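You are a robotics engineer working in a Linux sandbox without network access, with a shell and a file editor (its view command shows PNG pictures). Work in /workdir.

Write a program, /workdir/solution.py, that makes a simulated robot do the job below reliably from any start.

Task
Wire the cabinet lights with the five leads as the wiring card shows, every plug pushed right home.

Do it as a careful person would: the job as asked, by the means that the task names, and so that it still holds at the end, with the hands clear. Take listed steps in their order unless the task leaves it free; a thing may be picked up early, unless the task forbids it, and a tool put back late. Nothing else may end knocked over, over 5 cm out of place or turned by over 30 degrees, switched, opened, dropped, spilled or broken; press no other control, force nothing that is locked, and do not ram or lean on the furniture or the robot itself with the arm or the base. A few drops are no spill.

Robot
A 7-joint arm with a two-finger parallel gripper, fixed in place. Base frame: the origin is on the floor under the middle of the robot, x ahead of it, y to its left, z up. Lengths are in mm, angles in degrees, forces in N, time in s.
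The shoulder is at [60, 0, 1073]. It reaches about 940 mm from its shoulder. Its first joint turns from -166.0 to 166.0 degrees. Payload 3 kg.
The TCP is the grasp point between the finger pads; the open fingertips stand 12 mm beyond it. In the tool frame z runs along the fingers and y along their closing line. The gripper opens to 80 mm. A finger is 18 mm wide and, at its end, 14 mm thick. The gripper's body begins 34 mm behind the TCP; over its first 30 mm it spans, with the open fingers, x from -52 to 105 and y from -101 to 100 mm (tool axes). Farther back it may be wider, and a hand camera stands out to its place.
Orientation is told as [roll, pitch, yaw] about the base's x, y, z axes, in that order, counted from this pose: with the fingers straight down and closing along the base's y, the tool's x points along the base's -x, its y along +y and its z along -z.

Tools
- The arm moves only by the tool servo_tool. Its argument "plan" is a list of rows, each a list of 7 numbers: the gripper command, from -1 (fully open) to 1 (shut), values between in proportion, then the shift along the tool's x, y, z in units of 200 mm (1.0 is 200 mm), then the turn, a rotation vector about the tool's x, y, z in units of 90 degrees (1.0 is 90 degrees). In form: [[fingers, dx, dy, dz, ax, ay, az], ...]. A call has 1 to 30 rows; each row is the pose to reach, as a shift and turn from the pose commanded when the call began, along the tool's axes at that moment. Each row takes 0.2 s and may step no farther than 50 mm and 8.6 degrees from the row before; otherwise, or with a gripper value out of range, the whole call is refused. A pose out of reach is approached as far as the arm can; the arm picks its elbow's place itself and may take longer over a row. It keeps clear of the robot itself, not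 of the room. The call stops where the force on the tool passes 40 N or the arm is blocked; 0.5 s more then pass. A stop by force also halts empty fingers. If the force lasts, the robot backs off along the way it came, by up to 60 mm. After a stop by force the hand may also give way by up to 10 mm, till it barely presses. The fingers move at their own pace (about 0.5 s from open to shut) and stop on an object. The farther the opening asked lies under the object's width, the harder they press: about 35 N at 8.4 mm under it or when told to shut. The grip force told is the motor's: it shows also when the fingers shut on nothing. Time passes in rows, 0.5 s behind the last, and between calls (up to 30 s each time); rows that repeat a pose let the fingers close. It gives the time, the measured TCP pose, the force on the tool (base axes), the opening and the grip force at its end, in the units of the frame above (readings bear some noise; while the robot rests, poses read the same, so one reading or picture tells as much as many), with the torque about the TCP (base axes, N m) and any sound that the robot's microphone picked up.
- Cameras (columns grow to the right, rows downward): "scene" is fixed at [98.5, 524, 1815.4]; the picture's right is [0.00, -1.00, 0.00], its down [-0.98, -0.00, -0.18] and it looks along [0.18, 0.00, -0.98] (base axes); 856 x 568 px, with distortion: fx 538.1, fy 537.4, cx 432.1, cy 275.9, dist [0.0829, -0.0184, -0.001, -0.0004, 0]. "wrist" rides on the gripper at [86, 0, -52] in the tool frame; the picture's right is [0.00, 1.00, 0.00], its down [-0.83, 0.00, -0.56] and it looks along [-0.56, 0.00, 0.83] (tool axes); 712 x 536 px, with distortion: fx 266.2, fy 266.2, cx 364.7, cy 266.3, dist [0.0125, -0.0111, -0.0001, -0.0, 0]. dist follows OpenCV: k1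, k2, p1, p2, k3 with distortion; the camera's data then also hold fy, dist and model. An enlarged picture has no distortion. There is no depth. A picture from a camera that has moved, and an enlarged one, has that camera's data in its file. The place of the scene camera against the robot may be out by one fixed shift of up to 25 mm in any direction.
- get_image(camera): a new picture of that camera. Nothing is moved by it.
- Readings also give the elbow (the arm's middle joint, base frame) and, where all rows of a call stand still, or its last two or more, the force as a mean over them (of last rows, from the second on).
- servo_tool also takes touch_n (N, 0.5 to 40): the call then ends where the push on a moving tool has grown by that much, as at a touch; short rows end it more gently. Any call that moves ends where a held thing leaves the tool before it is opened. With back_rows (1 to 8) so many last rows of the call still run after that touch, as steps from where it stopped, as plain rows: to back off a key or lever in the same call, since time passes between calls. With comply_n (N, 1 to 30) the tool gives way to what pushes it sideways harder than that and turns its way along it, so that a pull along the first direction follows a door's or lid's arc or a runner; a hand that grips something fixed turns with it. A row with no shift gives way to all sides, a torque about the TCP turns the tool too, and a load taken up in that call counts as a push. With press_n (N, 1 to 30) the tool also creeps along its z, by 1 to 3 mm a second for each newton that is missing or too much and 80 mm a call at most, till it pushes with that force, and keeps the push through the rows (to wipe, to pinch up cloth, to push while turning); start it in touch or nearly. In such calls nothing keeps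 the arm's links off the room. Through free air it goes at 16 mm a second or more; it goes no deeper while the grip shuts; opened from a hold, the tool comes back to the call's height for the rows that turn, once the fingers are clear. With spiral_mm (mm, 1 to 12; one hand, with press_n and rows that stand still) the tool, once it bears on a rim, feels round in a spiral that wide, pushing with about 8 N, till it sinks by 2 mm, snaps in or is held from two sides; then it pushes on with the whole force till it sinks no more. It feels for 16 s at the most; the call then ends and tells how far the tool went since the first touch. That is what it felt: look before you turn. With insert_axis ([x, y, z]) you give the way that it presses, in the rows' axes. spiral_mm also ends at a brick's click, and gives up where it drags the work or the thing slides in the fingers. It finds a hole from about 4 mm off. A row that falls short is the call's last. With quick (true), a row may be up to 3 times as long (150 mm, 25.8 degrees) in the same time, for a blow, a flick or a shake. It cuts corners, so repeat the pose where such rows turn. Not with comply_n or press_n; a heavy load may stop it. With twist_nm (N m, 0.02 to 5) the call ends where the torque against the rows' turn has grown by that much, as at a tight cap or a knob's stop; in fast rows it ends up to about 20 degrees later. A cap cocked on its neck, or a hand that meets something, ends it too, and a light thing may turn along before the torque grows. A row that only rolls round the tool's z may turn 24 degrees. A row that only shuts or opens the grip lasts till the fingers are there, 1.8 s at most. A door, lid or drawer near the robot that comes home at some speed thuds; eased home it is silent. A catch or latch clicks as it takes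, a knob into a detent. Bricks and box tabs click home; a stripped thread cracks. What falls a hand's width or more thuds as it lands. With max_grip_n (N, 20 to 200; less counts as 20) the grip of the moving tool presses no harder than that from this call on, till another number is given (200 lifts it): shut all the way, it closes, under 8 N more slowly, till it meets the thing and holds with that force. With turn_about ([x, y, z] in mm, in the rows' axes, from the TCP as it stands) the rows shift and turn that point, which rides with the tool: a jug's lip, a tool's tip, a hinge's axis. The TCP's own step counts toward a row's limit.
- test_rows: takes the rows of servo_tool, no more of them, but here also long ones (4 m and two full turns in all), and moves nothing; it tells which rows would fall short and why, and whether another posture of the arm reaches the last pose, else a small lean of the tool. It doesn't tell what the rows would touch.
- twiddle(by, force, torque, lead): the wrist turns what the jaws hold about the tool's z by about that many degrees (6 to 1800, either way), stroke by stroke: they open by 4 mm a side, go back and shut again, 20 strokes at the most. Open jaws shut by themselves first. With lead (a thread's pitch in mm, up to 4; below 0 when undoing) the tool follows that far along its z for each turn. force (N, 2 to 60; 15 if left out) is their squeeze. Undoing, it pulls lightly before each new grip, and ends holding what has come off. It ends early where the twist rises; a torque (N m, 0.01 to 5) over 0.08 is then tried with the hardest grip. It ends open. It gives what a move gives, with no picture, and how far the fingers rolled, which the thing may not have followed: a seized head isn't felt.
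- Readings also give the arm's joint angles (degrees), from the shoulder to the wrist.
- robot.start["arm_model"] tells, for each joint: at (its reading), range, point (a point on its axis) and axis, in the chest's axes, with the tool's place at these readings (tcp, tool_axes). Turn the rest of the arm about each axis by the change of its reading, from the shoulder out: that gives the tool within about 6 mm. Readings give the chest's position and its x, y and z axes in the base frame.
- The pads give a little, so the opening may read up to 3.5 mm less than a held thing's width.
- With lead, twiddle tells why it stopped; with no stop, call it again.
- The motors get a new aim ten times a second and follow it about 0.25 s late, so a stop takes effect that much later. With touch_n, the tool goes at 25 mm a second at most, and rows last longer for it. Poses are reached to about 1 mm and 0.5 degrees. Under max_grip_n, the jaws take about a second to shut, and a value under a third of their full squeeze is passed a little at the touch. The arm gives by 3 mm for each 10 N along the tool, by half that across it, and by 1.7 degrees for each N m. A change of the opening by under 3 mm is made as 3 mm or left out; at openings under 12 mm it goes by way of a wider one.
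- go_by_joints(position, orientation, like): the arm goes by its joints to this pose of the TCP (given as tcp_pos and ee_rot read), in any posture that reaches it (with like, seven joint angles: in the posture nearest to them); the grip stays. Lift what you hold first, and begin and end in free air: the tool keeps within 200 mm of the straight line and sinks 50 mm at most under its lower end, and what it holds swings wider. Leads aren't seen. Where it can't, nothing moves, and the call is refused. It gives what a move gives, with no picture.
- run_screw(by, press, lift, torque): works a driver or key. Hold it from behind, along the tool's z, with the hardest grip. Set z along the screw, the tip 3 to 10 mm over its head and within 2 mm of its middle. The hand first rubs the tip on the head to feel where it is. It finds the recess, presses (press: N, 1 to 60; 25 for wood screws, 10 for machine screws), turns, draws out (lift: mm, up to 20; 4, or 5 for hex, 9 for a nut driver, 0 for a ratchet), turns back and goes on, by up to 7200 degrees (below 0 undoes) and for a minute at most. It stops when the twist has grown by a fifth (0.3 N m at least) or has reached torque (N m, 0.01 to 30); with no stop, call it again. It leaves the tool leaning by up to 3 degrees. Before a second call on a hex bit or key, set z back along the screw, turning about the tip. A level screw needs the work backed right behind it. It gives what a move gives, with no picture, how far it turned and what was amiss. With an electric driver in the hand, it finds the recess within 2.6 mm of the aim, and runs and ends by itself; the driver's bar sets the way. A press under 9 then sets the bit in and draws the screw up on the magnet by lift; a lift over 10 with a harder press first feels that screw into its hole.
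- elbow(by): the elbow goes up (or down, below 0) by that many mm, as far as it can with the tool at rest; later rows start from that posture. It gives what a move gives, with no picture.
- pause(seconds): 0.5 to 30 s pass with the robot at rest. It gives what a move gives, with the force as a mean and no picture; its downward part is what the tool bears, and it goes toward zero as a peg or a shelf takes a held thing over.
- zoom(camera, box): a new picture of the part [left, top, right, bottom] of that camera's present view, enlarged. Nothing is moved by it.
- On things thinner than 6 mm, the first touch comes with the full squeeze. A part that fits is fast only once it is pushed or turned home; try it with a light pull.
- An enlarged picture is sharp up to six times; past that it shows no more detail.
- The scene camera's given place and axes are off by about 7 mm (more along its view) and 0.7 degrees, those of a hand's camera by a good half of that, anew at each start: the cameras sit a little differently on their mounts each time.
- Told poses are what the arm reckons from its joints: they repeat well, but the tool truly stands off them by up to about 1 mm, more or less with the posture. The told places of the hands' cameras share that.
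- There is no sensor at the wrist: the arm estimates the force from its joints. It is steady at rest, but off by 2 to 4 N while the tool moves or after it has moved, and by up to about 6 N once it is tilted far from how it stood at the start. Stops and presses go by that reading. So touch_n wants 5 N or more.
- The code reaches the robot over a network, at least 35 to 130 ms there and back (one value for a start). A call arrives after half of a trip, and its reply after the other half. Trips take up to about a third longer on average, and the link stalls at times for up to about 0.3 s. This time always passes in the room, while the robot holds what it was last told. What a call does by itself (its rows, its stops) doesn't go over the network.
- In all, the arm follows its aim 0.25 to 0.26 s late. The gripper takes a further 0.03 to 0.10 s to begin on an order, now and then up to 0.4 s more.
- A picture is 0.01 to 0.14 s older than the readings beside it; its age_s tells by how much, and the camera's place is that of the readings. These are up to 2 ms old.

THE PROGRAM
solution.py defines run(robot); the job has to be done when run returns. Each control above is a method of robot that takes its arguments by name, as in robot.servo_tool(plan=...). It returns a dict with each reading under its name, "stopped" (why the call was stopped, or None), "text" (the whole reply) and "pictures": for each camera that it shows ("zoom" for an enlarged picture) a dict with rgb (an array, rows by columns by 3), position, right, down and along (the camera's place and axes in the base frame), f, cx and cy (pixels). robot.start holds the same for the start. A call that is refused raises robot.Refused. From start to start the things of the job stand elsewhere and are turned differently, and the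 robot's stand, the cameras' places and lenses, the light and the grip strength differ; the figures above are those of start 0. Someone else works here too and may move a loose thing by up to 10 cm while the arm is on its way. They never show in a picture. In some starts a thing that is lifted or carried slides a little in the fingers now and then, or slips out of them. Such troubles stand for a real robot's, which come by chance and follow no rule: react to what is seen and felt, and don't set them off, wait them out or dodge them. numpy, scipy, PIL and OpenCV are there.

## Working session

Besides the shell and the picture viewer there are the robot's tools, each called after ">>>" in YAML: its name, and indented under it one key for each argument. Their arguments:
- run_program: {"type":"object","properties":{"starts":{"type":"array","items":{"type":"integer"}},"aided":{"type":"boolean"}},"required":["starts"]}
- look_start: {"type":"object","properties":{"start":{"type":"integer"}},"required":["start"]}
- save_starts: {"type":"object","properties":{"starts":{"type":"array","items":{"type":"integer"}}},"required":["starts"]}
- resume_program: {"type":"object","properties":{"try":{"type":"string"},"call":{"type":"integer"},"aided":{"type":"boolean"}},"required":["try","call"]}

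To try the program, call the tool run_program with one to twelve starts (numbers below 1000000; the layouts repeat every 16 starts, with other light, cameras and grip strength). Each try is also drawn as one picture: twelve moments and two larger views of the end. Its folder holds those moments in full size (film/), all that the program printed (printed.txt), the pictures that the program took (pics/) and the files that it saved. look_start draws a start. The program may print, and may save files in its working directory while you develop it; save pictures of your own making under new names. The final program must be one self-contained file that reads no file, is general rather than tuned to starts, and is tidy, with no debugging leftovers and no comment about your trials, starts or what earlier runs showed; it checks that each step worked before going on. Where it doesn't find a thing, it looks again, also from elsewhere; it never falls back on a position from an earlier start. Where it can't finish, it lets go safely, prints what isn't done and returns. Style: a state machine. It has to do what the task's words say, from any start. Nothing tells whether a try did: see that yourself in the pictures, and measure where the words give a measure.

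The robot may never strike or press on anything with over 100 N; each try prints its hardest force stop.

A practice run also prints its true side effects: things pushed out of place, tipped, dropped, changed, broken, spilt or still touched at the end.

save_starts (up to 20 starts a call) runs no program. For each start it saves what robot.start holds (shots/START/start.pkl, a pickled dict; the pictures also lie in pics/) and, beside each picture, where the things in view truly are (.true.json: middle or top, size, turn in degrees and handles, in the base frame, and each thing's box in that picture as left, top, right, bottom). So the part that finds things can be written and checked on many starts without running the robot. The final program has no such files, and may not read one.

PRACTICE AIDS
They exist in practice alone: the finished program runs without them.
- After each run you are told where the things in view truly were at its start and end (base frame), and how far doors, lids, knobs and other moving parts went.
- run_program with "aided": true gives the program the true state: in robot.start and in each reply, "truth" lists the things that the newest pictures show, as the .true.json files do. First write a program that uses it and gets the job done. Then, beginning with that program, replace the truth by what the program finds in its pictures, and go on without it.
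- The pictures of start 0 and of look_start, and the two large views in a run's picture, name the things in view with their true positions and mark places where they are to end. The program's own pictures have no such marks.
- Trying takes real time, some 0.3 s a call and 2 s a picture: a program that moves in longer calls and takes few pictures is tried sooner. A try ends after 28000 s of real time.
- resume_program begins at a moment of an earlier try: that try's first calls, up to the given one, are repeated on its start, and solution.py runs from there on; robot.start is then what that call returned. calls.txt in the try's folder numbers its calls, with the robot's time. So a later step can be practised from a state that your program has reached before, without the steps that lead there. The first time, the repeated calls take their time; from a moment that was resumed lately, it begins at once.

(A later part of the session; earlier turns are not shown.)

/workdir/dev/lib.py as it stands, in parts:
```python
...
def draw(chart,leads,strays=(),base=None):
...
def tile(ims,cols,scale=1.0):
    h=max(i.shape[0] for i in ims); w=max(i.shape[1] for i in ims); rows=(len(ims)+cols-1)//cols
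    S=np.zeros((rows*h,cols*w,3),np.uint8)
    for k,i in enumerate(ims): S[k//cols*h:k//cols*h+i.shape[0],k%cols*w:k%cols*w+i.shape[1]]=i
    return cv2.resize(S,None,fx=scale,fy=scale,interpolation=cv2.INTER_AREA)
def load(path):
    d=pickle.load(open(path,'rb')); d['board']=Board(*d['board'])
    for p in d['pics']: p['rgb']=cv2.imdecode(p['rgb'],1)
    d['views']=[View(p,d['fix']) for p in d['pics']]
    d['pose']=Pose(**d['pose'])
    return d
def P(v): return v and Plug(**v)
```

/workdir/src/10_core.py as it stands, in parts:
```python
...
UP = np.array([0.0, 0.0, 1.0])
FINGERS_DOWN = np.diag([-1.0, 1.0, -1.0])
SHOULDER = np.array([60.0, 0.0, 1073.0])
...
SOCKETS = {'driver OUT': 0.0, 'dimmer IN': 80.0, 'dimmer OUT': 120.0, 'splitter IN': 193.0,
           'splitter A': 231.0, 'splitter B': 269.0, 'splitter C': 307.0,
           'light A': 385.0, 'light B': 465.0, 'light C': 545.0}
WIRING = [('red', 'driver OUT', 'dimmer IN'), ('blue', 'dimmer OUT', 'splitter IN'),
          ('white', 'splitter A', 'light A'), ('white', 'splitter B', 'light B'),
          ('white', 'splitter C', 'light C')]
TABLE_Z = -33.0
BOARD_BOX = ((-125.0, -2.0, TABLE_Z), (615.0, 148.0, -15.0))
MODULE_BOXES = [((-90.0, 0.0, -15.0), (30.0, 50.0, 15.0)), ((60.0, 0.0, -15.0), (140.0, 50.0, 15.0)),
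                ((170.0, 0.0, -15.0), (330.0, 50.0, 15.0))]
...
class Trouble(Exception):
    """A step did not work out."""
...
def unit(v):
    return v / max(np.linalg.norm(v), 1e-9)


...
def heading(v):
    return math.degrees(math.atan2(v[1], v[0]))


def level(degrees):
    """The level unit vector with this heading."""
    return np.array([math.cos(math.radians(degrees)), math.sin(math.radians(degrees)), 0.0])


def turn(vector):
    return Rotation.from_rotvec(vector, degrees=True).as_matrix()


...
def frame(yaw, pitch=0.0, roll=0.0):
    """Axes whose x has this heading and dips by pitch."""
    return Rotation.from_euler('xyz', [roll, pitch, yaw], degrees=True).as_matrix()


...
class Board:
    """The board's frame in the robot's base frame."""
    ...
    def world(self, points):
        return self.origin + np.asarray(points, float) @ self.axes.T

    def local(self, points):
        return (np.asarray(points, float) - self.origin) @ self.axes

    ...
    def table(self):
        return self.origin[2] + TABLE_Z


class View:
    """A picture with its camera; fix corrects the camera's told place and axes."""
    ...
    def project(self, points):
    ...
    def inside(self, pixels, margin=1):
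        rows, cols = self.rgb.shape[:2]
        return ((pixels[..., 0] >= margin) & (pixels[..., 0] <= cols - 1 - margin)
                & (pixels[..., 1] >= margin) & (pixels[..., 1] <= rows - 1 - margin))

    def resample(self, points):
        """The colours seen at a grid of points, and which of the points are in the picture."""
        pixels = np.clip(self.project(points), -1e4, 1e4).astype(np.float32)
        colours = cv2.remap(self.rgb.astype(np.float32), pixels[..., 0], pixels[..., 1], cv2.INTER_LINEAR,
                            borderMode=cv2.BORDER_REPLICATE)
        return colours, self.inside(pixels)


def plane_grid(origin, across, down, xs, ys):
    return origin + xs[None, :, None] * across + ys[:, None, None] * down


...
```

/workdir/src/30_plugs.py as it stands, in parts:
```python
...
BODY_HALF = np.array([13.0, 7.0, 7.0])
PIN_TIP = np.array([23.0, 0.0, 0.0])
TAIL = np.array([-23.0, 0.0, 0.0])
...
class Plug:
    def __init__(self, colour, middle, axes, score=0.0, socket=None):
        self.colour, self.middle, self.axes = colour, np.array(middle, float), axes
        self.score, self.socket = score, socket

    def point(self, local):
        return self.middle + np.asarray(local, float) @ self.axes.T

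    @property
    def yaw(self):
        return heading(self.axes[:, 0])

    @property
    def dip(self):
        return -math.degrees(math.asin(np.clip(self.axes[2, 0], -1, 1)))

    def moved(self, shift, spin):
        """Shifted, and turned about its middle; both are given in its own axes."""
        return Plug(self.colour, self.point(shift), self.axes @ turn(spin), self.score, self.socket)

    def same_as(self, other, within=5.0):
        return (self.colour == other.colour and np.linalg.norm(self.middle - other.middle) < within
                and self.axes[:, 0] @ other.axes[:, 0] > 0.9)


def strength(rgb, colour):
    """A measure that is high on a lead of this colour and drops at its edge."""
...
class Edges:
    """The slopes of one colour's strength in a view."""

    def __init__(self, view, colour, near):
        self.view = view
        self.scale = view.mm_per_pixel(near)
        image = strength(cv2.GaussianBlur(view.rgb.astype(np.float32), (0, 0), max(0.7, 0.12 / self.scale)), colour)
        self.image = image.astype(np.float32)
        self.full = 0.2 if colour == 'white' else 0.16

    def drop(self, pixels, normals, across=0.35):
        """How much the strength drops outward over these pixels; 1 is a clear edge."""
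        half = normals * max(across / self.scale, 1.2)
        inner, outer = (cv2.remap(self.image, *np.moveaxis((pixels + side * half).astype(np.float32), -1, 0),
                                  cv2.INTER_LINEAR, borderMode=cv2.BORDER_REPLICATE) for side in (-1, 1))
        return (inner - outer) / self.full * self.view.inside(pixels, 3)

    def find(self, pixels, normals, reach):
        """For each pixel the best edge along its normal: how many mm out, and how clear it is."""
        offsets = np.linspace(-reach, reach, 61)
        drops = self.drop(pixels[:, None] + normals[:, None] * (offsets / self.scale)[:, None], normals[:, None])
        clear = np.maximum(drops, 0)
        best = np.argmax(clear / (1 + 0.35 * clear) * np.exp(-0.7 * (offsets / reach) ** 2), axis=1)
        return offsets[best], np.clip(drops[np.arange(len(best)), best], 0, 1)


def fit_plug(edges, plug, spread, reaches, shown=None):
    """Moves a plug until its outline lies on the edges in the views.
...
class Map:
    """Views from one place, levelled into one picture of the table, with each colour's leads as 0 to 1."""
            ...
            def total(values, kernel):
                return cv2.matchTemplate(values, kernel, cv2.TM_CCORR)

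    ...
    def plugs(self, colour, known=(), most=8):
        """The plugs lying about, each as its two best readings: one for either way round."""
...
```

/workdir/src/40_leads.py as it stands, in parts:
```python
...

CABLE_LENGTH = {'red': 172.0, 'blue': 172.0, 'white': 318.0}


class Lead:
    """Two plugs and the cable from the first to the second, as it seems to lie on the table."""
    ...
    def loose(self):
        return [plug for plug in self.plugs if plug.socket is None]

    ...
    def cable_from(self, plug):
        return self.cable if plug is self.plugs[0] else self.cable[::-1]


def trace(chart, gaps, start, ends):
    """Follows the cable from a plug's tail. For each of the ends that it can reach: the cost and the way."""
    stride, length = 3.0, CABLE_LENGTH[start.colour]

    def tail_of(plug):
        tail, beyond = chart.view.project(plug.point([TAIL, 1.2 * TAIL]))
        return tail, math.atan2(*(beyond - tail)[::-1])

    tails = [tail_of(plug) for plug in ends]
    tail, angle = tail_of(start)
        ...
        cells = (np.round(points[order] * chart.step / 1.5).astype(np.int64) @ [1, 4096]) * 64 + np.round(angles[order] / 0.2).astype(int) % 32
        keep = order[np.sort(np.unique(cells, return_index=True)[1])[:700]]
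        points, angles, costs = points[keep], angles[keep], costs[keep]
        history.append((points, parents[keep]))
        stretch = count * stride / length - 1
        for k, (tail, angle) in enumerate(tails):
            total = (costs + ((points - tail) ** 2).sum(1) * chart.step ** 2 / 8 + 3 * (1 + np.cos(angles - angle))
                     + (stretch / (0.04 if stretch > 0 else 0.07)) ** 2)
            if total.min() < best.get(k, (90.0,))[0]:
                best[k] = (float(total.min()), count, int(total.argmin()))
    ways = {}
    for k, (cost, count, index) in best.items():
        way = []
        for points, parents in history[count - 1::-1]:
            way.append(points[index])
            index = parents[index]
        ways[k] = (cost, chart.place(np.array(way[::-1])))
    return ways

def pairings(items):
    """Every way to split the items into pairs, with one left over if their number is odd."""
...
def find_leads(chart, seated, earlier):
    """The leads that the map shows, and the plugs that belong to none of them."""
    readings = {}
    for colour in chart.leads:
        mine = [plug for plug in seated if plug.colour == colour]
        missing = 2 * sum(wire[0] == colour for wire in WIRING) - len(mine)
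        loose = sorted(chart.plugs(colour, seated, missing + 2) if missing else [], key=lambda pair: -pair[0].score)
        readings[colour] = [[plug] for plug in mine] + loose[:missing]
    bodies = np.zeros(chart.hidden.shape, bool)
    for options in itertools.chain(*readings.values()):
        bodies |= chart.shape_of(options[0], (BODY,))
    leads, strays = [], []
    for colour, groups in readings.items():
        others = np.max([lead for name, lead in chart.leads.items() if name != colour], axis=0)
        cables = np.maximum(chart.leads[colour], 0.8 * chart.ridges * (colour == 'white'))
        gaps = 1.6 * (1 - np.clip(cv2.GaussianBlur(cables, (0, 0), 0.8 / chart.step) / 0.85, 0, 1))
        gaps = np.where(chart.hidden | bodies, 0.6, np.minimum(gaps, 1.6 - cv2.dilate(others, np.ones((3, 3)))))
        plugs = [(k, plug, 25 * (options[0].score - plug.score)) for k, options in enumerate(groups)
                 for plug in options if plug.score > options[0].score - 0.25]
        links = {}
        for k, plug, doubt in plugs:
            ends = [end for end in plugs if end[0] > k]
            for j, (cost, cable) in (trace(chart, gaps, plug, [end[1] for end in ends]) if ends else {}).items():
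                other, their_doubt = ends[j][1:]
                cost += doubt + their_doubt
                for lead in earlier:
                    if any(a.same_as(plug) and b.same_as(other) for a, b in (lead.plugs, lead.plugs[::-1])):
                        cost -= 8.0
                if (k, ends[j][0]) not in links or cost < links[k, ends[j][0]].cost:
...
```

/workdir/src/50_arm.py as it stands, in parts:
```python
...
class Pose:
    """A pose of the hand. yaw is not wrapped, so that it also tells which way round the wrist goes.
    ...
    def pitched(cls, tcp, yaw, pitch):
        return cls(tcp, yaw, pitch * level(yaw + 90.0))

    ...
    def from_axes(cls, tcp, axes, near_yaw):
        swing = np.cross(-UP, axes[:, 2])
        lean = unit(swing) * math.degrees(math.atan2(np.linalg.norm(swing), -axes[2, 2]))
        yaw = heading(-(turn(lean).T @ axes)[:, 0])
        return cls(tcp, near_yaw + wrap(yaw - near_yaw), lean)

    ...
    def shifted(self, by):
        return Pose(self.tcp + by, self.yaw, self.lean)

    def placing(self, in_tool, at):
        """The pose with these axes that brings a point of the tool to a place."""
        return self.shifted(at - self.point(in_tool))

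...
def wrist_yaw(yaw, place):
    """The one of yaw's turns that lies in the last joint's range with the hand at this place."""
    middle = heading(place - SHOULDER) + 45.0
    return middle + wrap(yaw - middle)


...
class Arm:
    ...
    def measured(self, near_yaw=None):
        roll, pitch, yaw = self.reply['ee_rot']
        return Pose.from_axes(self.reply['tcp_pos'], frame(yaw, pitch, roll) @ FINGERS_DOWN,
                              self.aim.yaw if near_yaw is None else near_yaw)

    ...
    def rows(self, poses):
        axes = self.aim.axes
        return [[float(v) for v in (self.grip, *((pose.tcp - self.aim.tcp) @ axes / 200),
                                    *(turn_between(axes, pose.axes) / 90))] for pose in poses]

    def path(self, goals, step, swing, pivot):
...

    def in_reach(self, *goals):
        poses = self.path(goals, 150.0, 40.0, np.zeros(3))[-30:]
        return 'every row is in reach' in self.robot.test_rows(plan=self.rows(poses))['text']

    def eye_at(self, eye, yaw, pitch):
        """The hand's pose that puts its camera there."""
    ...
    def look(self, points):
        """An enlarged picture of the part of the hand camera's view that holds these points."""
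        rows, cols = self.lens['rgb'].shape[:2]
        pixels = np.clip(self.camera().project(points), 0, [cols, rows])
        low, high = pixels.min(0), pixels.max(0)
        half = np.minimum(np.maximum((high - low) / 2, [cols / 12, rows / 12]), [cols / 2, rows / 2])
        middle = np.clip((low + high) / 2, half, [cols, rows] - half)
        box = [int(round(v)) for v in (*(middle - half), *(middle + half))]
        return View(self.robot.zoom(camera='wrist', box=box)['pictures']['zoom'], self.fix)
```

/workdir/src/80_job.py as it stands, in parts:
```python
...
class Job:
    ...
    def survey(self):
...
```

View /workdir/dev/a.png

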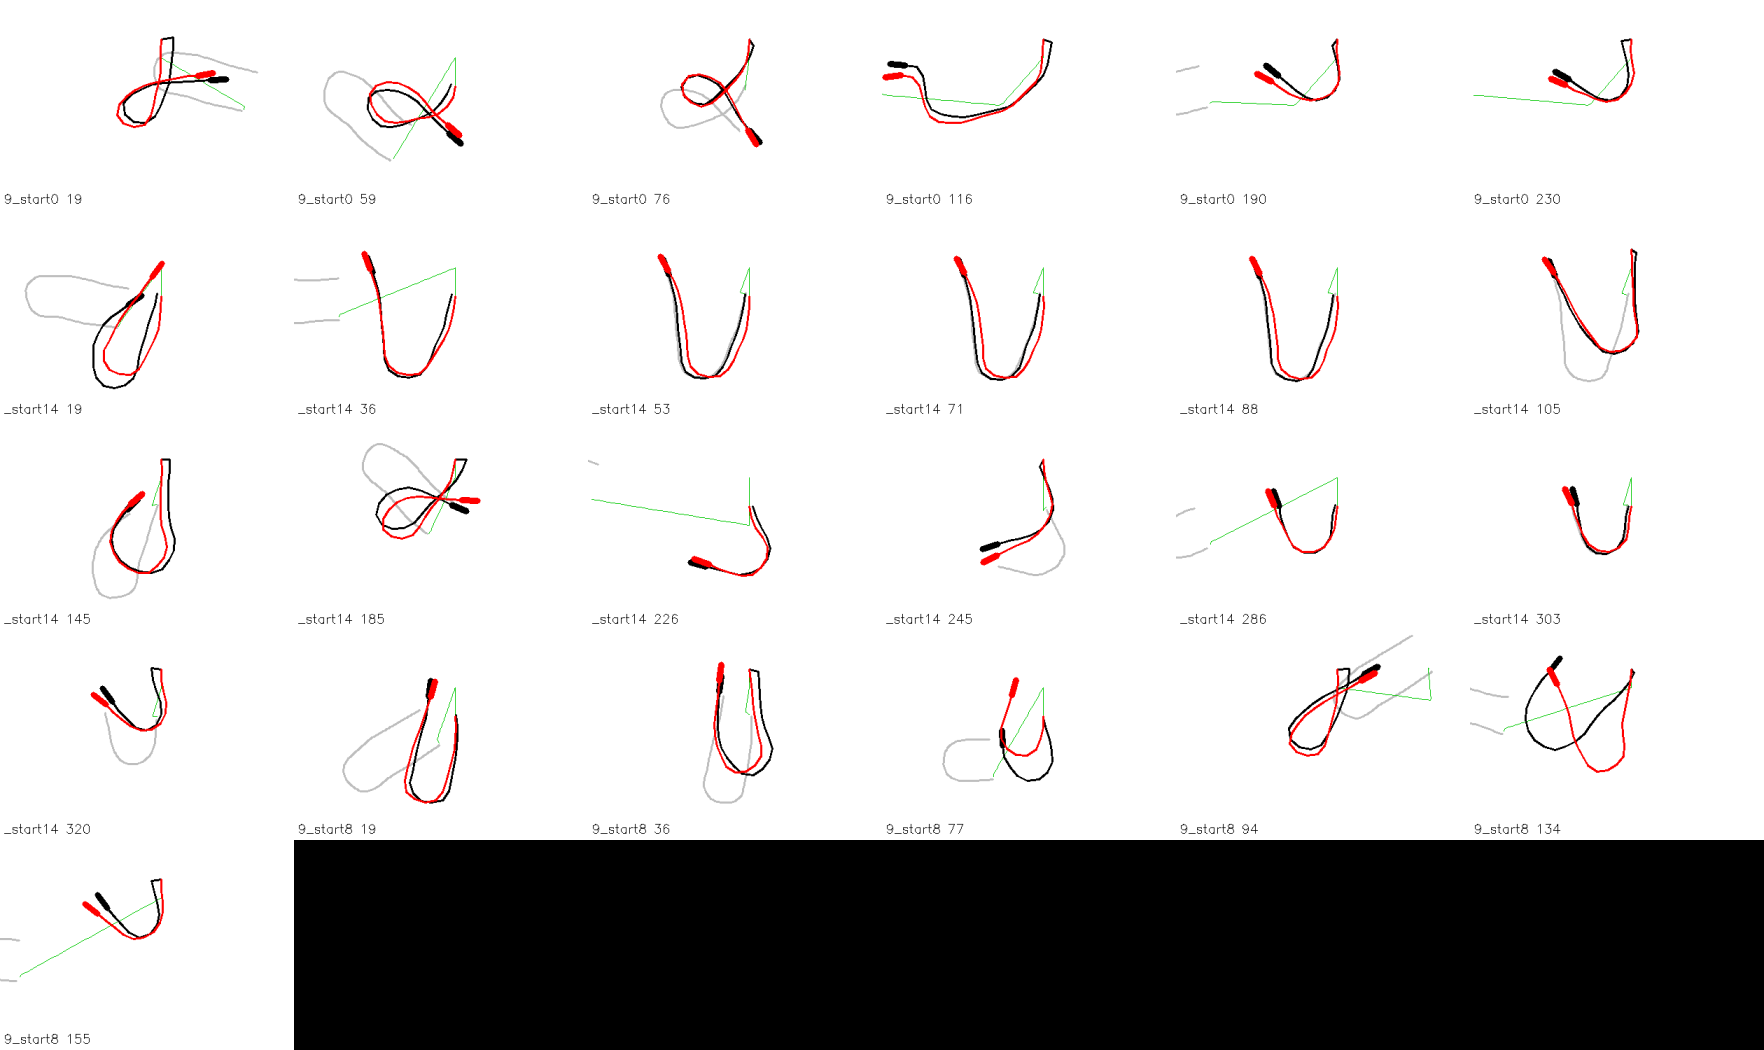

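```bash
cd /workdir && python - <<'E'
import re
def sub(path, old, new, count=1):
    s=open(path).read(); assert old in s, (path, old); open(path,'w').write(s.replace(old,new,count))
# arm: pictures are placed by the arm's own reading
sub('src/50_arm.py', """        return View(self.robot.zoom(camera='wrist', box=box)['pictures']['zoom'], self.fix)
""", """        picture = self.robot.zoom(camera='wrist', box=box)['pictures']['zoom']
        # The camera is placed by the hand's own reading, so that seeing and moving share one frame.
        eye = self.measured().tcp + View(picture).axes.T @ self.camera_in_tool @ self.eye_in_tool
        return View(dict(picture, position=eye), self.fix)
""")
sub('src/50_arm.py', """    def in_reach(self, *goals):
        poses = self.path(goals, 150.0, 40.0, np.zeros(3))[-30:]
        return 'every row is in reach' in self.robot.test_rows(plan=self.rows(poses))['text']

""", "")
sub('src/50_arm.py', """    @property
    def width(self):""", """    def settle(self):
        \"\"\"Counts the next moves from where the hand stands, which takes out what it fell short by.\"\"\"
        self.aim = self.measured()

    @property
    def width(self):""")
# edges of either sign for a white plug in the hand's shadow
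sub('src/30_plugs.py', """    def __init__(self, view, colour, near):
        self.view = view
""", """    def __init__(self, view, colour, near, shaded=False):
        self.view = view
        self.reversed = 0.7 if shaded and colour == 'white' else 0.0
""")
sub('src/30_plugs.py', "clear = np.maximum(drops, 0)\n", "clear = np.maximum(drops, -self.reversed * drops)\n")
sub('src/30_plugs.py', "np.clip(drops[np.arange(len(best)), best], 0, 1)", "np.minimum(clear[np.arange(len(best)), best], 1)")
sub('src/30_plugs.py', '''"""The slopes of one colour's strength in a view."""''', '''"""The slopes of one colour's strength in a view. Shaded, a white plug may be darker than what is behind it."""''')
# leads: always link, and guess the end of a cable whose second plug is not seen
sub('src/40_leads.py', '''    """Follows the cable from a plug's tail. For each of the ends that it can reach: the cost and the way."""''',
    '''    """Follows the cable from a plug's tail. For each of the ends: the cost and the way; under None, the best way of all."""''')
sub('src/40_leads.py', """            if total.min() < best.get(k, (90.0,))[0]:
                best[k] = (float(total.min()), count, int(total.argmin()))
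""", """            if total.min() < best.get(k, (math.inf,))[0]:
                best[k] = (float(total.min()), count, int(total.argmin()))
        if stretch < -0.1:
            best[None] = (float(costs[0]), count, 0)
""")
s=open('src/40_leads.py').read()
a=s.index("        links = {}\n"); 
s=s[:a]+'''        links, open_ends = {}, {}
        for k, plug, doubt in plugs:
            ends = [end for end in plugs if end[0] > k]
            ways = trace(chart, gaps, plug, [end[1] for end in ends])
            open_ends.setdefault(k, ways[None][1])
            for j, (group, other, their_doubt) in enumerate(ends):
                cost, cable = ways[j] if ways[j][0] < LOST else (LOST, ways[None][1])
                cost += doubt + their_doubt
                for lead in earlier:
                    if any(a.same_as(plug) and b.same_as(other) for a, b in (lead.plugs, lead.plugs[::-1])):
                        cost -= 8.0
                if (k, group) not in links or cost < links[k, group].cost:
                    links[k, group] = Lead((plug, other), cable, cost)
        best = min(pairings(list(range(len(groups)))), key=lambda pairs: sum(links[pair].cost for pair in pairs))
        best = [pair for pair in best if links[pair].cost < LOST - 10.0]
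        leads += [links[pair] for pair in best]
        for k in set(range(len(groups))) - set(itertools.chain(*best)):
            cable = open_ends[k]
            axes = frame(heading(cable[-1] - cable[-4]))
            leads.append(Lead((groups[k][0], Plug(colour, cable[-1] - axes @ TAIL, axes)), cable, LOST))
    return leads
'''
s=s.replace("    leads, strays = [], []\n","    leads = []\n").replace('''"""The leads that the map shows, and the plugs that belong to none of them."""''','''"""The leads that the map shows. Where a cable leads to no plug, one with a score of 0 stands in."""''')
s=s.replace("CABLE_LENGTH = {'red': 172.0, 'blue': 172.0, 'white': 318.0}\n","CABLE_LENGTH = {'red': 172.0, 'blue': 172.0, 'white': 318.0}\nLOST = 90.0  # a way that costs this much is not a cable's\n")
open('src/40_leads.py','w').write(s)
E
cat > src/60_grips.py <<'E'


# -------------------------------------------------------------------------------------- grips

CARD_BOX = ((-250.0, 150.0, TABLE_Z), (750.0, 400.0, 400.0))
PIN_LENGTH = PIN_TIP[0] - BODY_HALF[0]
FULL_STRETCH = 713.0
FINGERTIP = np.array([0.0, 0.0, 12.0])
PALM = np.array([(x, y, -34.0) for x in np.linspace(-52, 105, 9) for y in np.linspace(-101, 100, 11)])
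SNUG = 19.0  # the opening that clears a plug between its seated neighbours


def stretch(pose):
    """How far the wrist's middle is from the shoulder."""
    fingers = pose.axes[:, 2]
    back = pose.tcp - 207.0 * fingers - SHOULDER
    along = back @ fingers
    return math.hypot(along, np.linalg.norm(back - along * fingers) - 88.0)


def within_reach(pose):
    """The pose, leant outward about its TCP as far as the arm needs to reach it."""
    outward = level(heading(pose.tcp - SHOULDER) - 90.0)
    leant = (Pose(pose.tcp, pose.yaw, pose.lean + lean * outward) for lean in range(0, 40, 3))
    return next((option for option in leant if stretch(option) < FULL_STRETCH), pose)


def finger_points(width):
    """Points on the outside of the fingers, in the tool's frame."""
    profile = ((12, 14.5), (3, 15), (-6, 15.2), (-14, 20), (-22, 25.5), (-33, 26))
    return np.array([(x, side * (width / 2 + share * thick), z) for x in (-9.0, 0.0, 9.0) for side in (-1, 1)
                     for share in (0.0, 0.5, 1.0) for z, thick in profile])


def box_distances(points, boxes):
    """How far each point is from the nearest box; below 0 inside."""
    low, high = np.moveaxis(np.array(boxes, float)[..., :points.shape[-1]], 1, 0)
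    return np.maximum(low - points[..., None, :], points[..., None, :] - high).max(-1).min(-1)


def seated_plug(board, colour, socket, gap=0.0):
    return Plug(colour, board.world([SOCKETS[socket], -BODY_HALF[0] - gap, 0.0]), frame(board.yaw), 1.0, socket)


def seated_box(socket):
    """The room that a seated plug takes, with all that is under it."""
    return (SOCKETS[socket] - 7.0, -45.0, TABLE_Z), (SOCKETS[socket] + 7.0, 0.0, 7.0)


def in_hand(plug, pose):
    """The plug in the tool's frame as the flat pads hold it: midway between them and square to them."""
    pin, side = unit((plug.axes[:, 0] @ pose.axes) * [1.0, 0.0, 1.0]), np.array([0.0, 1.0, 0.0])
    return Plug(plug.colour, ((plug.middle - pose.tcp) @ pose.axes) * [1.0, 0.0, 1.0],
                np.column_stack([pin, side, np.cross(pin, side)]), plug.score)


def in_room(held, pose):
    return Plug(held.colour, pose.point(held.middle), pose.axes @ held.axes, held.score)


def fit_held(view, held, pose):
    """The held plug in the tool's frame as the view shows it, in case it slid."""
    def shown(points):
        return abs(((points - pose.tcp) @ pose.axes)[:, 0]) > 10.5

    def fit(along, down, pitch):
        plug = fit_plug(edges, expected.moved([along, 0, down], [0, pitch, 0]), (1.5, 0.4, 1.5, 1, 3, 0.7), (2.5, 1.5, 1, 0.7), shown)
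        return Plug(held.colour, (plug.middle - pose.tcp) @ pose.axes, pose.axes.T @ plug.axes, plug.score)

    expected = in_room(held, pose)
    edges = [Edges(view, held.colour, expected.middle, shaded=True)]
    plain = fit(0, 0, 0)
    if plain.score > 0.8:
        return plain
    slid = max((fit(*start) for start in itertools.product((-5, 0, 5), (0, -3), (-14, 0, 14))), key=lambda plug: plug.score)
    return slid if slid.score > plain.score + 0.12 else plain


def seating_pose(board, held, hole, depth, roll):
    """The hand's pose that has the held plug in line with a hole, its tip this deep in it."""
    way, upright = board.axes[:, 1], frame(board.yaw) @ FINGERS_DOWN
    pin = upright @ held.axes[:, 0]
    swing = unit(np.cross(pin, way)) * math.degrees(math.acos(np.clip(pin @ way, -1, 1)))
    pose = Pose.from_axes(hole, turn(way * roll) @ turn(swing) @ upright, wrist_yaw(board.yaw, hole))
    return pose.placing(held.point(PIN_TIP), hole + depth * way)


class Grip:
    def __init__(self, pose, width, cost):
        self.pose, self.width, self.cost = pose, width, cost


class Room:
    """What is in the hand's way, and the grips that keep clear of it."""

    def __init__(self, board, seated, leads):
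        self.board, self.seated, self.leads = board, list(seated), leads
        self.loose = [plug for lead in leads for plug in lead.loose if plug.score]
        self.cables = np.concatenate([np.zeros((0, 3))] + [lead.cable for lead in leads])

    def boxes(self, but=None):
        return [BOARD_BOX, CARD_BOX] + MODULE_BOXES + [seated_box(name) for name in self.seated if name != but]

    def clearance(self, pose, width, but=None):
        """How far the hand is from the table, the kit and the seated plugs."""
        fingers, palm = (self.board.local(pose.point(points)) for points in (finger_points(width), PALM))
        return min(box_distances(fingers, self.boxes(but)).min(), box_distances(palm, self.boxes(but)).min() + 2.0,
                   fingers[:, 2].min() - TABLE_Z + 1.0, palm[:, 2].min() - TABLE_Z - 12.0)

    def plug_clearance(self, pose, width, but=None):
        """How far the fingers are from the loose plugs."""
        fingers = pose.point(finger_points(width))
        boxes = [(-BODY_HALF, BODY_HALF), ((TAIL[0], -3.5, -3.5), (PIN_TIP[0], 3.5, 3.5))]
        return min([99.0] + [box_distances((fingers - plug.middle) @ plug.axes, boxes).min() for plug in self.loose
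                             if but is None or not plug.same_as(but, 8.0)])

    def cable_under(self, pose, width):
        """How many mm of cable lie where the fingers come down and close, beside what they are to take."""
        x, y, _ = ((self.cables - pose.point(FINGERTIP)) @ pose.axes).T
        return 3.0 * np.count_nonzero((abs(x) < 11.0) & (abs(y) > 4.0) & (abs(y) < width / 2 + 15.0))

    def seating_roll(self, held, socket):
        """The least roll about the pin with which the hand can push this plug home, or None."""
        hole = self.board.socket(socket)
        for roll in (0, 6, -6, 12, -12, 18, -18):
            if (stretch(seating_pose(self.board, held, hole, PIN_LENGTH + 8.0, roll)) < FULL_STRETCH - 3.0
                    and self.clearance(seating_pose(self.board, held, hole, PIN_LENGTH - 1.0, roll), SNUG, socket) > 0.5):
                return roll
        return None

    def plug_grip(self, plug, socket):
        """The best way to take a lying plug so that it can go into the socket, or None."""
        yaw = wrist_yaw(plug.yaw, plug.middle)
        options = sorted((0.12 * abs(pitch) + 0.35 * abs(roll) + 0.12 * (28 - width) + 0.4 * abs(along + 1) + 0.3 * (above - 9),
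                          pitch, roll, width, along, above)
                         for pitch in (0, 8, -8, 16, -16, -24) for roll in (0, 6, -6, 12, -12) for width in (28, 23, SNUG)
                         for along in (-1, -4, 2) for above in (9, 10.5))
        best, seatable = None, {}
        for cost, pitch, roll, width, along, above in options:
            if best and cost >= best.cost:
                break
            pose = Pose(plug.middle, yaw, (pitch + plug.dip * (abs(plug.dip) > 8)) * level(yaw + 90) + roll * level(yaw))
            pose = pose.placing([0.0, 0.0, above], plug.point([along, 0.0, 0.0]))
            if not seatable.get(pitch, True) or stretch(pose) > FULL_STRETCH:
                continue
            gap = min(self.clearance(pose, width), self.plug_clearance(pose, width, plug))
            if gap < 1.0:
                continue
            if pitch not in seatable:
                seatable[pitch] = self.seating_roll(in_hand(plug, pose), socket) is not None
            cost += 0.5 * max(0.0, 3.0 - gap) + 0.05 * self.cable_under(pose, width)
            if seatable[pitch] and (best is None or cost < best.cost):
                best = Grip(pose, width, cost)
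        return best

    def cable_grip(self, point, yaw):
        """The way to pinch a cable that runs through this point with this heading, or None."""
        yaw = min((wrist_yaw(yaw + flip, point) for flip in (0, 180)), key=lambda yaw: abs(yaw - heading(point - SHOULDER) - 45))
        for width in (16.0, 12.0):
            pose = within_reach(Pose([*point[:2], self.board.table + FINGERTIP[2]], yaw))
            pose = pose.placing(FINGERTIP, np.array([*point[:2], self.board.table]))
            pose = pose.shifted((self.board.table + 0.6 - pose.point(finger_points(width))[:, 2].min()) * UP)
            tips = pose.point(FINGERTIP)[2] - self.board.table
            if stretch(pose) < FULL_STRETCH + 2 and min(self.clearance(pose, width), self.plug_clearance(pose, width)) > 1.2:
                return Grip(pose, width, 0.15 * self.cable_under(pose, width) + tips + 0.2 * (16 - width))
        return None

    def seated_grip(self, plug):
        """How a plug in its socket will sit in the hand, and the roll that goes with it."""
        for pitch in (0, -8, -16, -24):
            pose = Pose.pitched(plug.middle, plug.yaw, pitch).placing([0.0, 0.0, 8.0], plug.point([-3.0, 0.0, 0.0]))
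            held = in_hand(plug, pose)
            roll = self.seating_roll(held, plug.socket)
            if roll is not None:
                return held, roll
        raise Trouble(f'the plug in {plug.socket} is out of reach')


def spot_cable(view, colour, point, yaw):
    """The place and heading of the cable that runs nearest to this point and heading, or None."""
    across = np.arange(-16, 16.01, 0.25)
    best = (0.0, None)
    for skew in range(-30, 31, 6):
        colours, _ = view.resample(plane_grid(point, level(yaw + skew + 90), level(yaw + skew), across, np.arange(-9.0, 9.1)))
        profile = ndimage.uniform_filter1d(np.median(strength(colours, colour), axis=0), 7)
        ridge = profile[14:-14] - np.maximum(profile[:-28], profile[28:])
        score = np.minimum(ridge, 0.3 + 0.2 * ridge) * np.exp(-(across[14:-14] / 12) ** 2)
        if score.max() > max(best[0], 0.07):
            best = (score.max(), (point + across[14 + score.argmax()] * level(yaw + skew + 90), yaw + skew))
    return best[1]
E
cat > src/70_plan.py <<'E'


# ------------------------------------------------------------------------------ what comes next

# Plans are made in the board's plane. A route is a list of (x, y, spin) for the held end of a
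# cable, with spin in degrees from how it lay.
STAGE = -16.0  # the depth at which a pin's tip waits before its hole
STAGE_Y = STAGE + TAIL[0] - PIN_TIP[0]
HOME_Y = TAIL[0] - BODY_HALF[0]
OPEN_Y = (-215.0, -80.0)  # between these the table is open


def mate(socket):
    return next(b if a == socket else a for _, a, b in WIRING if socket in (a, b))


def spread_evenly(points, count, weights=1.0):
    """So many points at equal distances along a line through the given ones."""
    points = np.asarray(points, float)
    along = np.r_[0, np.cumsum(np.linalg.norm(np.diff(points, axis=0) * weights, axis=1) + 1e-6)]
    return np.stack([np.interp(np.linspace(0, along[-1], count), along, column) for column in points.T], -1)


def ramp(value, zero, one):
    return np.clip((value - zero) / (one - zero), 0, 1)


class Chain:
    """A cable and the plug on its far end as a springy chain that keeps its shape and rubs on the table."""

    STIFFNESS = 1.9e6    # in mm of cable weight, times mm squared
    PLUG_WEIGHT = 317.0  # in mm of cable
    AIRBORNE = 76.0      # so much of the cable is off the table behind the hand

    def __init__(self, board, cable, yaw, plug):
        """The cable leaves the hand with the heading yaw."""
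        points = board.local(np.vstack([cable, plug.point(TAIL)]))[:, :2]
        length = np.linalg.norm(np.diff(points, axis=0), axis=1).sum()
        links = np.diff(spread_evenly(points, max(2, round(length / 16)) + 1), axis=0)
        self.start = points[0]
        self.lengths = np.r_[np.linalg.norm(links, axis=1) + 1e-6, -TAIL[0]]
        ends = np.radians(np.array([yaw, plug.yaw]) - board.yaw + 90.0)
        self.angles = np.unwrap(np.r_[ends[0], np.arctan2(links[:, 1], links[:, 0]), ends[1]])

    def drag(self, routes, steps=42):
        """For each route, the chain's joints at each step, and how far it then turns from end to end."""
        routes = np.array([spread_evenly(route, steps, np.array([1.0, 1.0, 0.8])) for route in routes])
        lengths, count = self.lengths, len(self.lengths)
        springs = self.STIFFNESS / np.r_[lengths[0] / 2, lengths[1:-1], lengths[0] / 2]
        difference = np.eye(count) - np.eye(count, k=-1)
        arcs = np.cumsum(lengths)
        friction = lengths * np.clip((arcs - self.AIRBORNE) / 40 + 0.5, 0.02, 1)
        friction[-2:] = friction[-2] + 0.3 * self.PLUG_WEIGHT, 0.7 * self.PLUG_WEIGHT
        later = np.maximum.outer(np.arange(count), np.arange(count))

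        def onward(values):
            return np.cumsum(values[:, ::-1], 1)[:, ::-1]

        def links_at(angles):
            return lengths[:, None] * np.stack([np.cos(angles), np.sin(angles)], -1)

        angles = np.tile(self.angles[1:], (len(routes), 1))
        speeds = np.ones(angles.shape)
        joints = [routes[:, :1, :2] + np.cumsum(links_at(angles), 1)]
        for before, now in zip(np.moveaxis(routes, 1, 0), np.moveaxis(routes, 1, 0)[1:]):
            shift = (now - before)[:, None, :2]
            normals = links_at(angles + np.pi / 2)
            first = self.angles[0] + np.radians(now[:, 2])
            bending = (springs * (np.diff(np.c_[first, angles], axis=1) - np.diff(self.angles))) @ difference
            x, y = np.moveaxis(joints[-1], -1, 0)
            into_board = (np.maximum(y + np.r_[np.full(count - 1, 4.0), 12.0], 0) * (y < 25) * (arcs > self.AIRBORNE / 2)
                          * (x > BOARD_BOX[0][0]) * (x < BOARD_BOX[1][0]))
            wall = 30.0 * (into_board > 0)
            firm = (difference.T * springs @ difference
                    + normals[..., 1, None] * normals[:, None, :, 1] * onward(wall)[:, later])
            pushed = -bending - normals[..., 1] * onward(wall * (into_board + shift[..., 1]))
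            for _ in range(2):
                drag = onward(friction / (speeds + 0.3))
                change = np.linalg.solve(firm + normals @ normals.transpose(0, 2, 1) * drag[:, later],
                                         (pushed - (normals * shift).sum(2) * drag)[..., None]).clip(-0.3, 0.3)
                speeds = np.linalg.norm(shift + np.cumsum(normals * change, 1), axis=2)
            angles = angles + change[..., 0]
            joints.append(now[:, None, :2] + np.cumsum(links_at(angles), 1))
        return np.stack(joints, 1), np.degrees(angles[:, -1] - first)


def crosses_itself(lines):
    """For each line of points, whether two of its pieces cross."""
    start, piece = lines[:, :-1], np.diff(lines, axis=1)

    def side(points):
        offset = points[:, None] - start[:, :, None]
        return piece[:, :, None, 0] * offset[..., 1] - piece[:, :, None, 1] * offset[..., 0]

    straddles = side(start) * side(start + piece) < -1e-3
    return np.triu(straddles & straddles.transpose(0, 2, 1), 2).any((1, 2))


class Risks:
    """What moving one lead risks among the others, as costs."""

    def __init__(self, room, lead):
        self.room, self.board = room, room.board
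        self.others = [other for other in room.leads if other is not lead]
        self.plugs = self._field([plug.point([TAIL, TAIL / 2, 0 * TAIL, PIN_TIP / 2, PIN_TIP])
                                  for other in self.others for plug in other.loose if plug.score])
        self.loose_cables = self._field([other.cable for other in self.others if other.loose])
        self.wired_cables = self._field([other.cable for other in self.others if not other.loose])

    def _field(self, groups):
        """A function that tells how far places are from the nearest of these points."""
        def cells(places):
            return tuple(np.moveaxis(np.clip(np.round((places + 450) / 3), 0, [479, 239]).astype(int), -1, 0))

        free = np.ones((480, 240), bool)
        free[0, 0] = False
        for points in groups:
            free[cells(self.board.local(points)[:, :2])] = False
        distances = 3 * ndimage.distance_transform_edt(free)
        return lambda places: distances[cells(places)]

    def sweep(self, joints):
        """Of ploughing into the other leads on the way."""
        moves, places = np.linalg.norm(np.diff(joints, axis=1), axis=3), joints[:, 1:]
        nearest = np.minimum(self.plugs(places) - 5, self.loose_cables(places))
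        cable = (ramp(nearest, 10, 4) + 0.3 * ramp(self.wired_cables(places), 10, 4)) * moves
        plug = (ramp(nearest, 18, 8) + ramp(self.wired_cables(places), 18, 8)) * moves
        over_edge = ramp(places[:, :, -1, 1], OPEN_Y[0] - 15, OPEN_Y[0] - 40).max(1)
        return 0.004 * cable[:, :, 4:-2].sum((1, 2)) + 0.02 * plug[:, :, -2:].sum((1, 2)) + 15 * over_edge

    def landing(self, joints, boxes):
        """Of the plug's ending where the fingers can't get at it."""
        middle = joints[:, -1, -1]
        away = np.linalg.norm((self.board.world(np.c_[middle, np.zeros(len(middle))]) - SHOULDER)[:, :2], axis=1)
        return (9 * ramp(box_distances(middle, boxes), 55, 20) + 6 * ramp(self.plugs(middle), 50, 20)
                + 2 * ramp(self.loose_cables(middle), 35, 10) + 4 * ramp(self.wired_cables(middle), 35, 10)
                + 9 * ramp(away, 760, 830) + 3 * ramp(middle[:, 1], OPEN_Y[0] + 20, OPEN_Y[0] - 15)
                + 2 * ramp(joints[:, -1, :, 1].min(1), OPEN_Y[0] - 30, OPEN_Y[0] - 90))

    def covering(self, colour, socket):
        """Of the finished cable's hanging over the leads that are still loose."""
        ends = np.array([SOCKETS[socket], SOCKETS[mate(socket)]])
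        half = np.ptp(ends) / 2
        depth = math.sqrt(2 * (CABLE_LENGTH[colour] / math.pi) ** 2 - half ** 2)
        angles = np.linspace(0, np.pi, 40)
        loop = np.c_[ends.mean() + half * np.cos(angles), HOME_Y - depth * np.sin(angles)]
        return 6 * ramp(self.plugs(loop).min(), 35, 10) + 4 * ramp(self.loose_cables(loop).min(), 20, 5)


class Step:
    """A plug to take, the socket that it is for, and the route there."""

    def __init__(self, plug, socket, route, cost):
        self.plug, self.socket, self.route, self.cost = plug, socket, route, cost


class Tug:
    """A place at which to pinch a cable, its heading there, and the route along which to pull it."""

    def __init__(self, colour, point, yaw, route, cost):
        self.colour, self.point, self.yaw, self.route, self.cost = colour, point, yaw, route, cost


def spin_to(board, yaw, place, socket):
    """By how much the wrist turns a plug on its way to a socket."""
    return wrist_yaw(board.yaw, board.socket(socket)) - wrist_yaw(yaw, place)


def route_to(board, lead, plug, socket, via=(), early=None):
    """A route for a plug's tail. The spin is even, unless early tells its share before the last leg."""
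    start, anchor = (board.local(end.point(TAIL))[:2] for end in (plug, lead.other(plug)))
    places = [start, start + 8 * unit(anchor - start)]
    if start[1] > STAGE_Y + 25:
        places.append([places[1][0], STAGE_Y])
    places = np.array([*places, *via, [SOCKETS[socket], STAGE_Y]])
    shares = np.r_[0, np.cumsum(np.linalg.norm(np.diff(places, axis=0), axis=1))]
    shares /= shares[-1]
    if early is not None:
        shares[:-1] *= early / shares[-2]
    return np.c_[places, shares * spin_to(board, plug.yaw, plug.middle, socket)]


def first_step(room, lead, plugs, free):
    """The least risky way to seat one of these plugs of a lead that lies loose, or None."""
    board, risks, steps = room.board, Risks(room, lead), []
    rivals = sorted(board.local(other.cable)[:, 0].mean() for other in risks.others
                    if other.colour == lead.colour and len(other.loose) == 2)
    for plug, socket in itertools.product(plugs, free):
        grip = room.plug_grip(plug, socket)
        if grip is None:
            continue
        x, partner = SOCKETS[socket], lead.other(plug)
        routes = [route_to(board, lead, plug, socket)]
        routes += [route_to(board, lead, plug, socket, [(x + aside, out)], early)
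                   for aside in (-140, -70, 0, 70, 140) for out in (-115, -190) for early in (0.0, 0.5, 1.0)]
        chain = Chain(board, lead.cable_from(plug), plug.yaw + 180.0, partner)
        joints, turning = chain.drag([np.vstack([route, [x, HOME_Y, route[-1, 2]]]) for route in routes])
        ends = board.world(np.c_[joints[:, -1, -1], np.zeros(len(routes))])
        turning += [spin_to(board, board.yaw + 180.0 + angle, end, mate(socket)) for angle, end in zip(turning, ends)]
        twisted = (abs(turning - math.copysign(180.0, SOCKETS[mate(socket)] - x)) > 90) | crosses_itself(joints[:, -1])
        crowded = ramp(np.linalg.norm(joints[:, -1, :6] - joints[:, -1, -1:], axis=2).min(1), 50, 20)
        left = sorted((SOCKETS[name] + SOCKETS[mate(name)]) / 2 for name in free if name not in (socket, mate(socket)))[::2]
        costs = (grip.cost + risks.covering(lead.colour, socket) + 0.004 * sum(abs(a - b) for a, b in zip(rivals, left))
                 + risks.sweep(joints) + risks.landing(joints, room.boxes() + [seated_box(socket)]) + 7 * twisted + 4 * crowded
                 + [0.004 * np.linalg.norm(np.diff(route[:, :2], axis=0), axis=1).sum() for route in routes])
        steps.append(Step(plug, socket, routes[costs.argmin()], costs.min()))
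    return min(steps, key=lambda step: step.cost, default=None)


def second_step(room, lead):
    """The way to seat a lead's other plug, or None if the fingers can't get at it."""
    plug = lead.loose[0]
    socket = mate(lead.other(plug).socket)
    grip = room.plug_grip(plug, socket)
    return grip and Step(plug, socket, route_to(room.board, lead, plug, socket), grip.cost)


def best_tug(room, chart, lead, plug, tried):
    """The least risky way to pull a plug into the open by its cable, or None. Places already tried cost more."""
    board, risks, anchor = room.board, Risks(room, lead), lead.other(plug)
    cable = lead.cable_from(plug)
    shown = ndimage.map_coordinates(ndimage.maximum_filter(chart.leads[lead.colour], 3), chart.view.project(cable).T[::-1], order=1)
    holds = []
    for k in range(4, len(cable) - (20 if anchor.socket else 4), 2):
        yaw = heading(cable[k - 2] - cable[k + 2])
        grip = shown[k - 3:k + 4].mean() > 0.5 and room.cable_grip(cable[k], yaw)
        if grip:
            holds.append((grip.cost + 0.06 * k + 3 * sum(np.linalg.norm(cable[k] - point) < 15 for point in tried), k, yaw))
    tugs = []
    for cost, k, yaw in sorted(holds)[:4]:
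        chain = Chain(board, cable[k::-1], yaw, plug)
        ends = np.array([(*(chain.start + (dx, dy)), spin) for dx in range(-120, 121, 30) for dy in range(-180, 121, 30)
                         for spin in (-50, 0, 50) if math.hypot(dx, dy) > 25])
        fine = (ends[:, 1] > OPEN_Y[0]) & (ends[:, 1] < OPEN_Y[1] + 10)
        if anchor.socket:
            slack = max(0.85 * 3.0 * (len(cable) - k), np.linalg.norm((cable[k] - anchor.point(TAIL))[:2]))
            fine &= np.linalg.norm(ends[:, :2] - board.local(anchor.point(TAIL))[:2], axis=1) < slack
        routes = np.array([[(*chain.start, 0.0), end] for end in ends[fine]])
        if len(routes):
            joints, _ = chain.drag(routes, 20)
            passed = routes[:, :1, :2] + np.linspace(0.2, 1, 9)[:, None] * (routes[:, 1:, :2] - routes[:, :1, :2])
            costs = (cost + risks.sweep(joints) + risks.landing(joints, room.boxes()) + 0.01 * abs(routes[:, 1, 2])
                     + 0.01 * np.linalg.norm(routes[:, 1, :2] - chain.start, axis=1)
                     + 20 * ramp(box_distances(passed, room.boxes()).min(1), 24, 12)
                     + 3 * ramp(np.minimum(risks.plugs(passed), risks.wired_cables(passed)), 22, 10).mean(1))
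            tugs.append(Tug(lead.colour, cable[k], yaw, routes[costs.argmin()], costs.min()))
    return min(tugs, key=lambda tug: tug.cost, default=None)
E
cd dev && cat >> lib.py <<'E'
def leads_of(s): return [Lead([P(p) for p in pl],c,k) for pl,c,k in s['leads']]
E
cat > t9.py <<'E'
from lib import *
ims=[]
for f in sys.argv[1:]:
    f=glob.glob('/workdir/runs/'+f)[0]
    if f.endswith('/survey.pkl'):
        s=pickle.load(open(f,'rb')); b=Board(s['origin'],s['yaw']); views=[View(p,s['fix']) for p in s['pics']]; seated={}
    else:
        s=load(f); b=s['board']; views=s['views']; seated={k:seated_plug(b,c,k) for k,c in s['seated'].items()}
    ch=Map(views,b,(-250,-310),(800,80),1.0)
    leads=find_leads(ch,list(seated.values()),[])
    t=time.time(); room=Room(b,seated,leads); im=draw(ch,leads)
    px=lambda q: np.round(ch.view.project(b.world(np.c_[q[:,:2],np.full(len(q),TABLE_Z)]))).astype(np.int32)
    o=[]
    for lead in leads:
        free=[n for c,*pair in WIRING for n in pair if c==lead.colour and not set(pair)&set(seated)]
        if len(lead.loose)==2:
            st=first_step(room,lead,lead.plugs,free)
            if st: o.append((st.cost,lead,st))
    print(f[-28:],round(time.time()-t,1),[(l.colour,b.local(st.plug.middle)[:2].round().tolist(),st.socket,round(c,1).item()) for c,l,st in o])
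    for c,lead,st in sorted(o,key=lambda x:x[0])[:3]:
        j,_=Chain(b,lead.cable_from(st.plug),st.plug.yaw+180,lead.other(st.plug)).drag([np.vstack([st.route,[SOCKETS[st.socket],HOME_Y,st.route[-1,2]]])])
        cv2.polylines(im,[px(st.route)],False,(0,255,0),2); cv2.polylines(im,[px(j[0,-1])],False,(0,0,0),2); cv2.polylines(im,[px(j[0,-1,-2:])],False,(0,0,0),8)
    ims.append(im[30:370])
cv2.imwrite('a.png',tile(ims,2,.85))
E
python t9.py '008_start13/survey.pkl' '008_start7/survey.pkl' '009_start0/0019_survey.pkl' '009_start14/0019_survey.pkl' '009_start8/0019_survey.pkl' '009_start8/0077_survey.pkl'
```

```text
/runs/008_start13/survey.pkl 1.5 [('red', [-125.0, -124.0], 'dimmer IN', 15.4), ('blue', [14.0, -43.0], 'dimmer OUT', 14.4), ('white', [391.0, -150.0], 'light B', 2.4), ('white', [213.0, -95.0], 'light A', 10.7), ('white', [654.0, -6.0], 'splitter C', 19.6)]
r/runs/008_start7/survey.pkl 1.2 [('red', [-106.0, -99.0], 'driver OUT', 4.6), ('blue', [97.0, -172.0], 'dimmer OUT', 10.7), ('white', [583.0, -148.0], 'splitter A', 10.9), ('white', [411.0, -157.0], 'light B', 2.1), ('white', [190.0, -45.0], 'splitter A', 6.4)]
s/009_start0/0019_survey.pkl 1.2 [('red', [-132.0, -61.0], 'dimmer IN', 13.1), ('blue', [35.0, -126.0], 'splitter IN', 12.9), ('white', [315.0, -221.0], 'light B', 2.6), ('white', [700.0, -90.0], 'splitter C', 3.0), ('white', [155.0, -52.0], 'splitter B', 6.0)]
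/009_start14/0019_survey.pkl 1.5 [('red', [-98.0, -99.0], 'dimmer IN', 7.1), ('blue', [3.0, -50.0], 'splitter IN', 7.1), ('white', [242.0, -135.0], 'light A', 5.4), ('white', [427.0, -153.0], 'light C', 9.6), ('white', [558.0, -110.0], 'splitter C', 14.5)]
s/009_start8/0019_survey.pkl 1.3 [('red', [-100.0, -183.0], 'dimmer IN', 5.0), ('blue', [144.0, -134.0], 'splitter IN', 9.7), ('white', [463.0, -131.0], 'light B', 5.6), ('white', [667.0, 22.0], 'splitter C', 13.1), ('white', [231.0, -78.0], 'splitter A', 5.8)]
s/009_start8/0077_survey.pkl 0.7 [('red', [-100.0, -183.0], 'dimmer IN', 5.0), ('blue', [144.0, -134.0], 'splitter IN', 9.7), ('white', [231.0, -78.0], 'splitter A', 1.6), ('white', [667.0, 22.0], 'splitter C', 3.2)]
```

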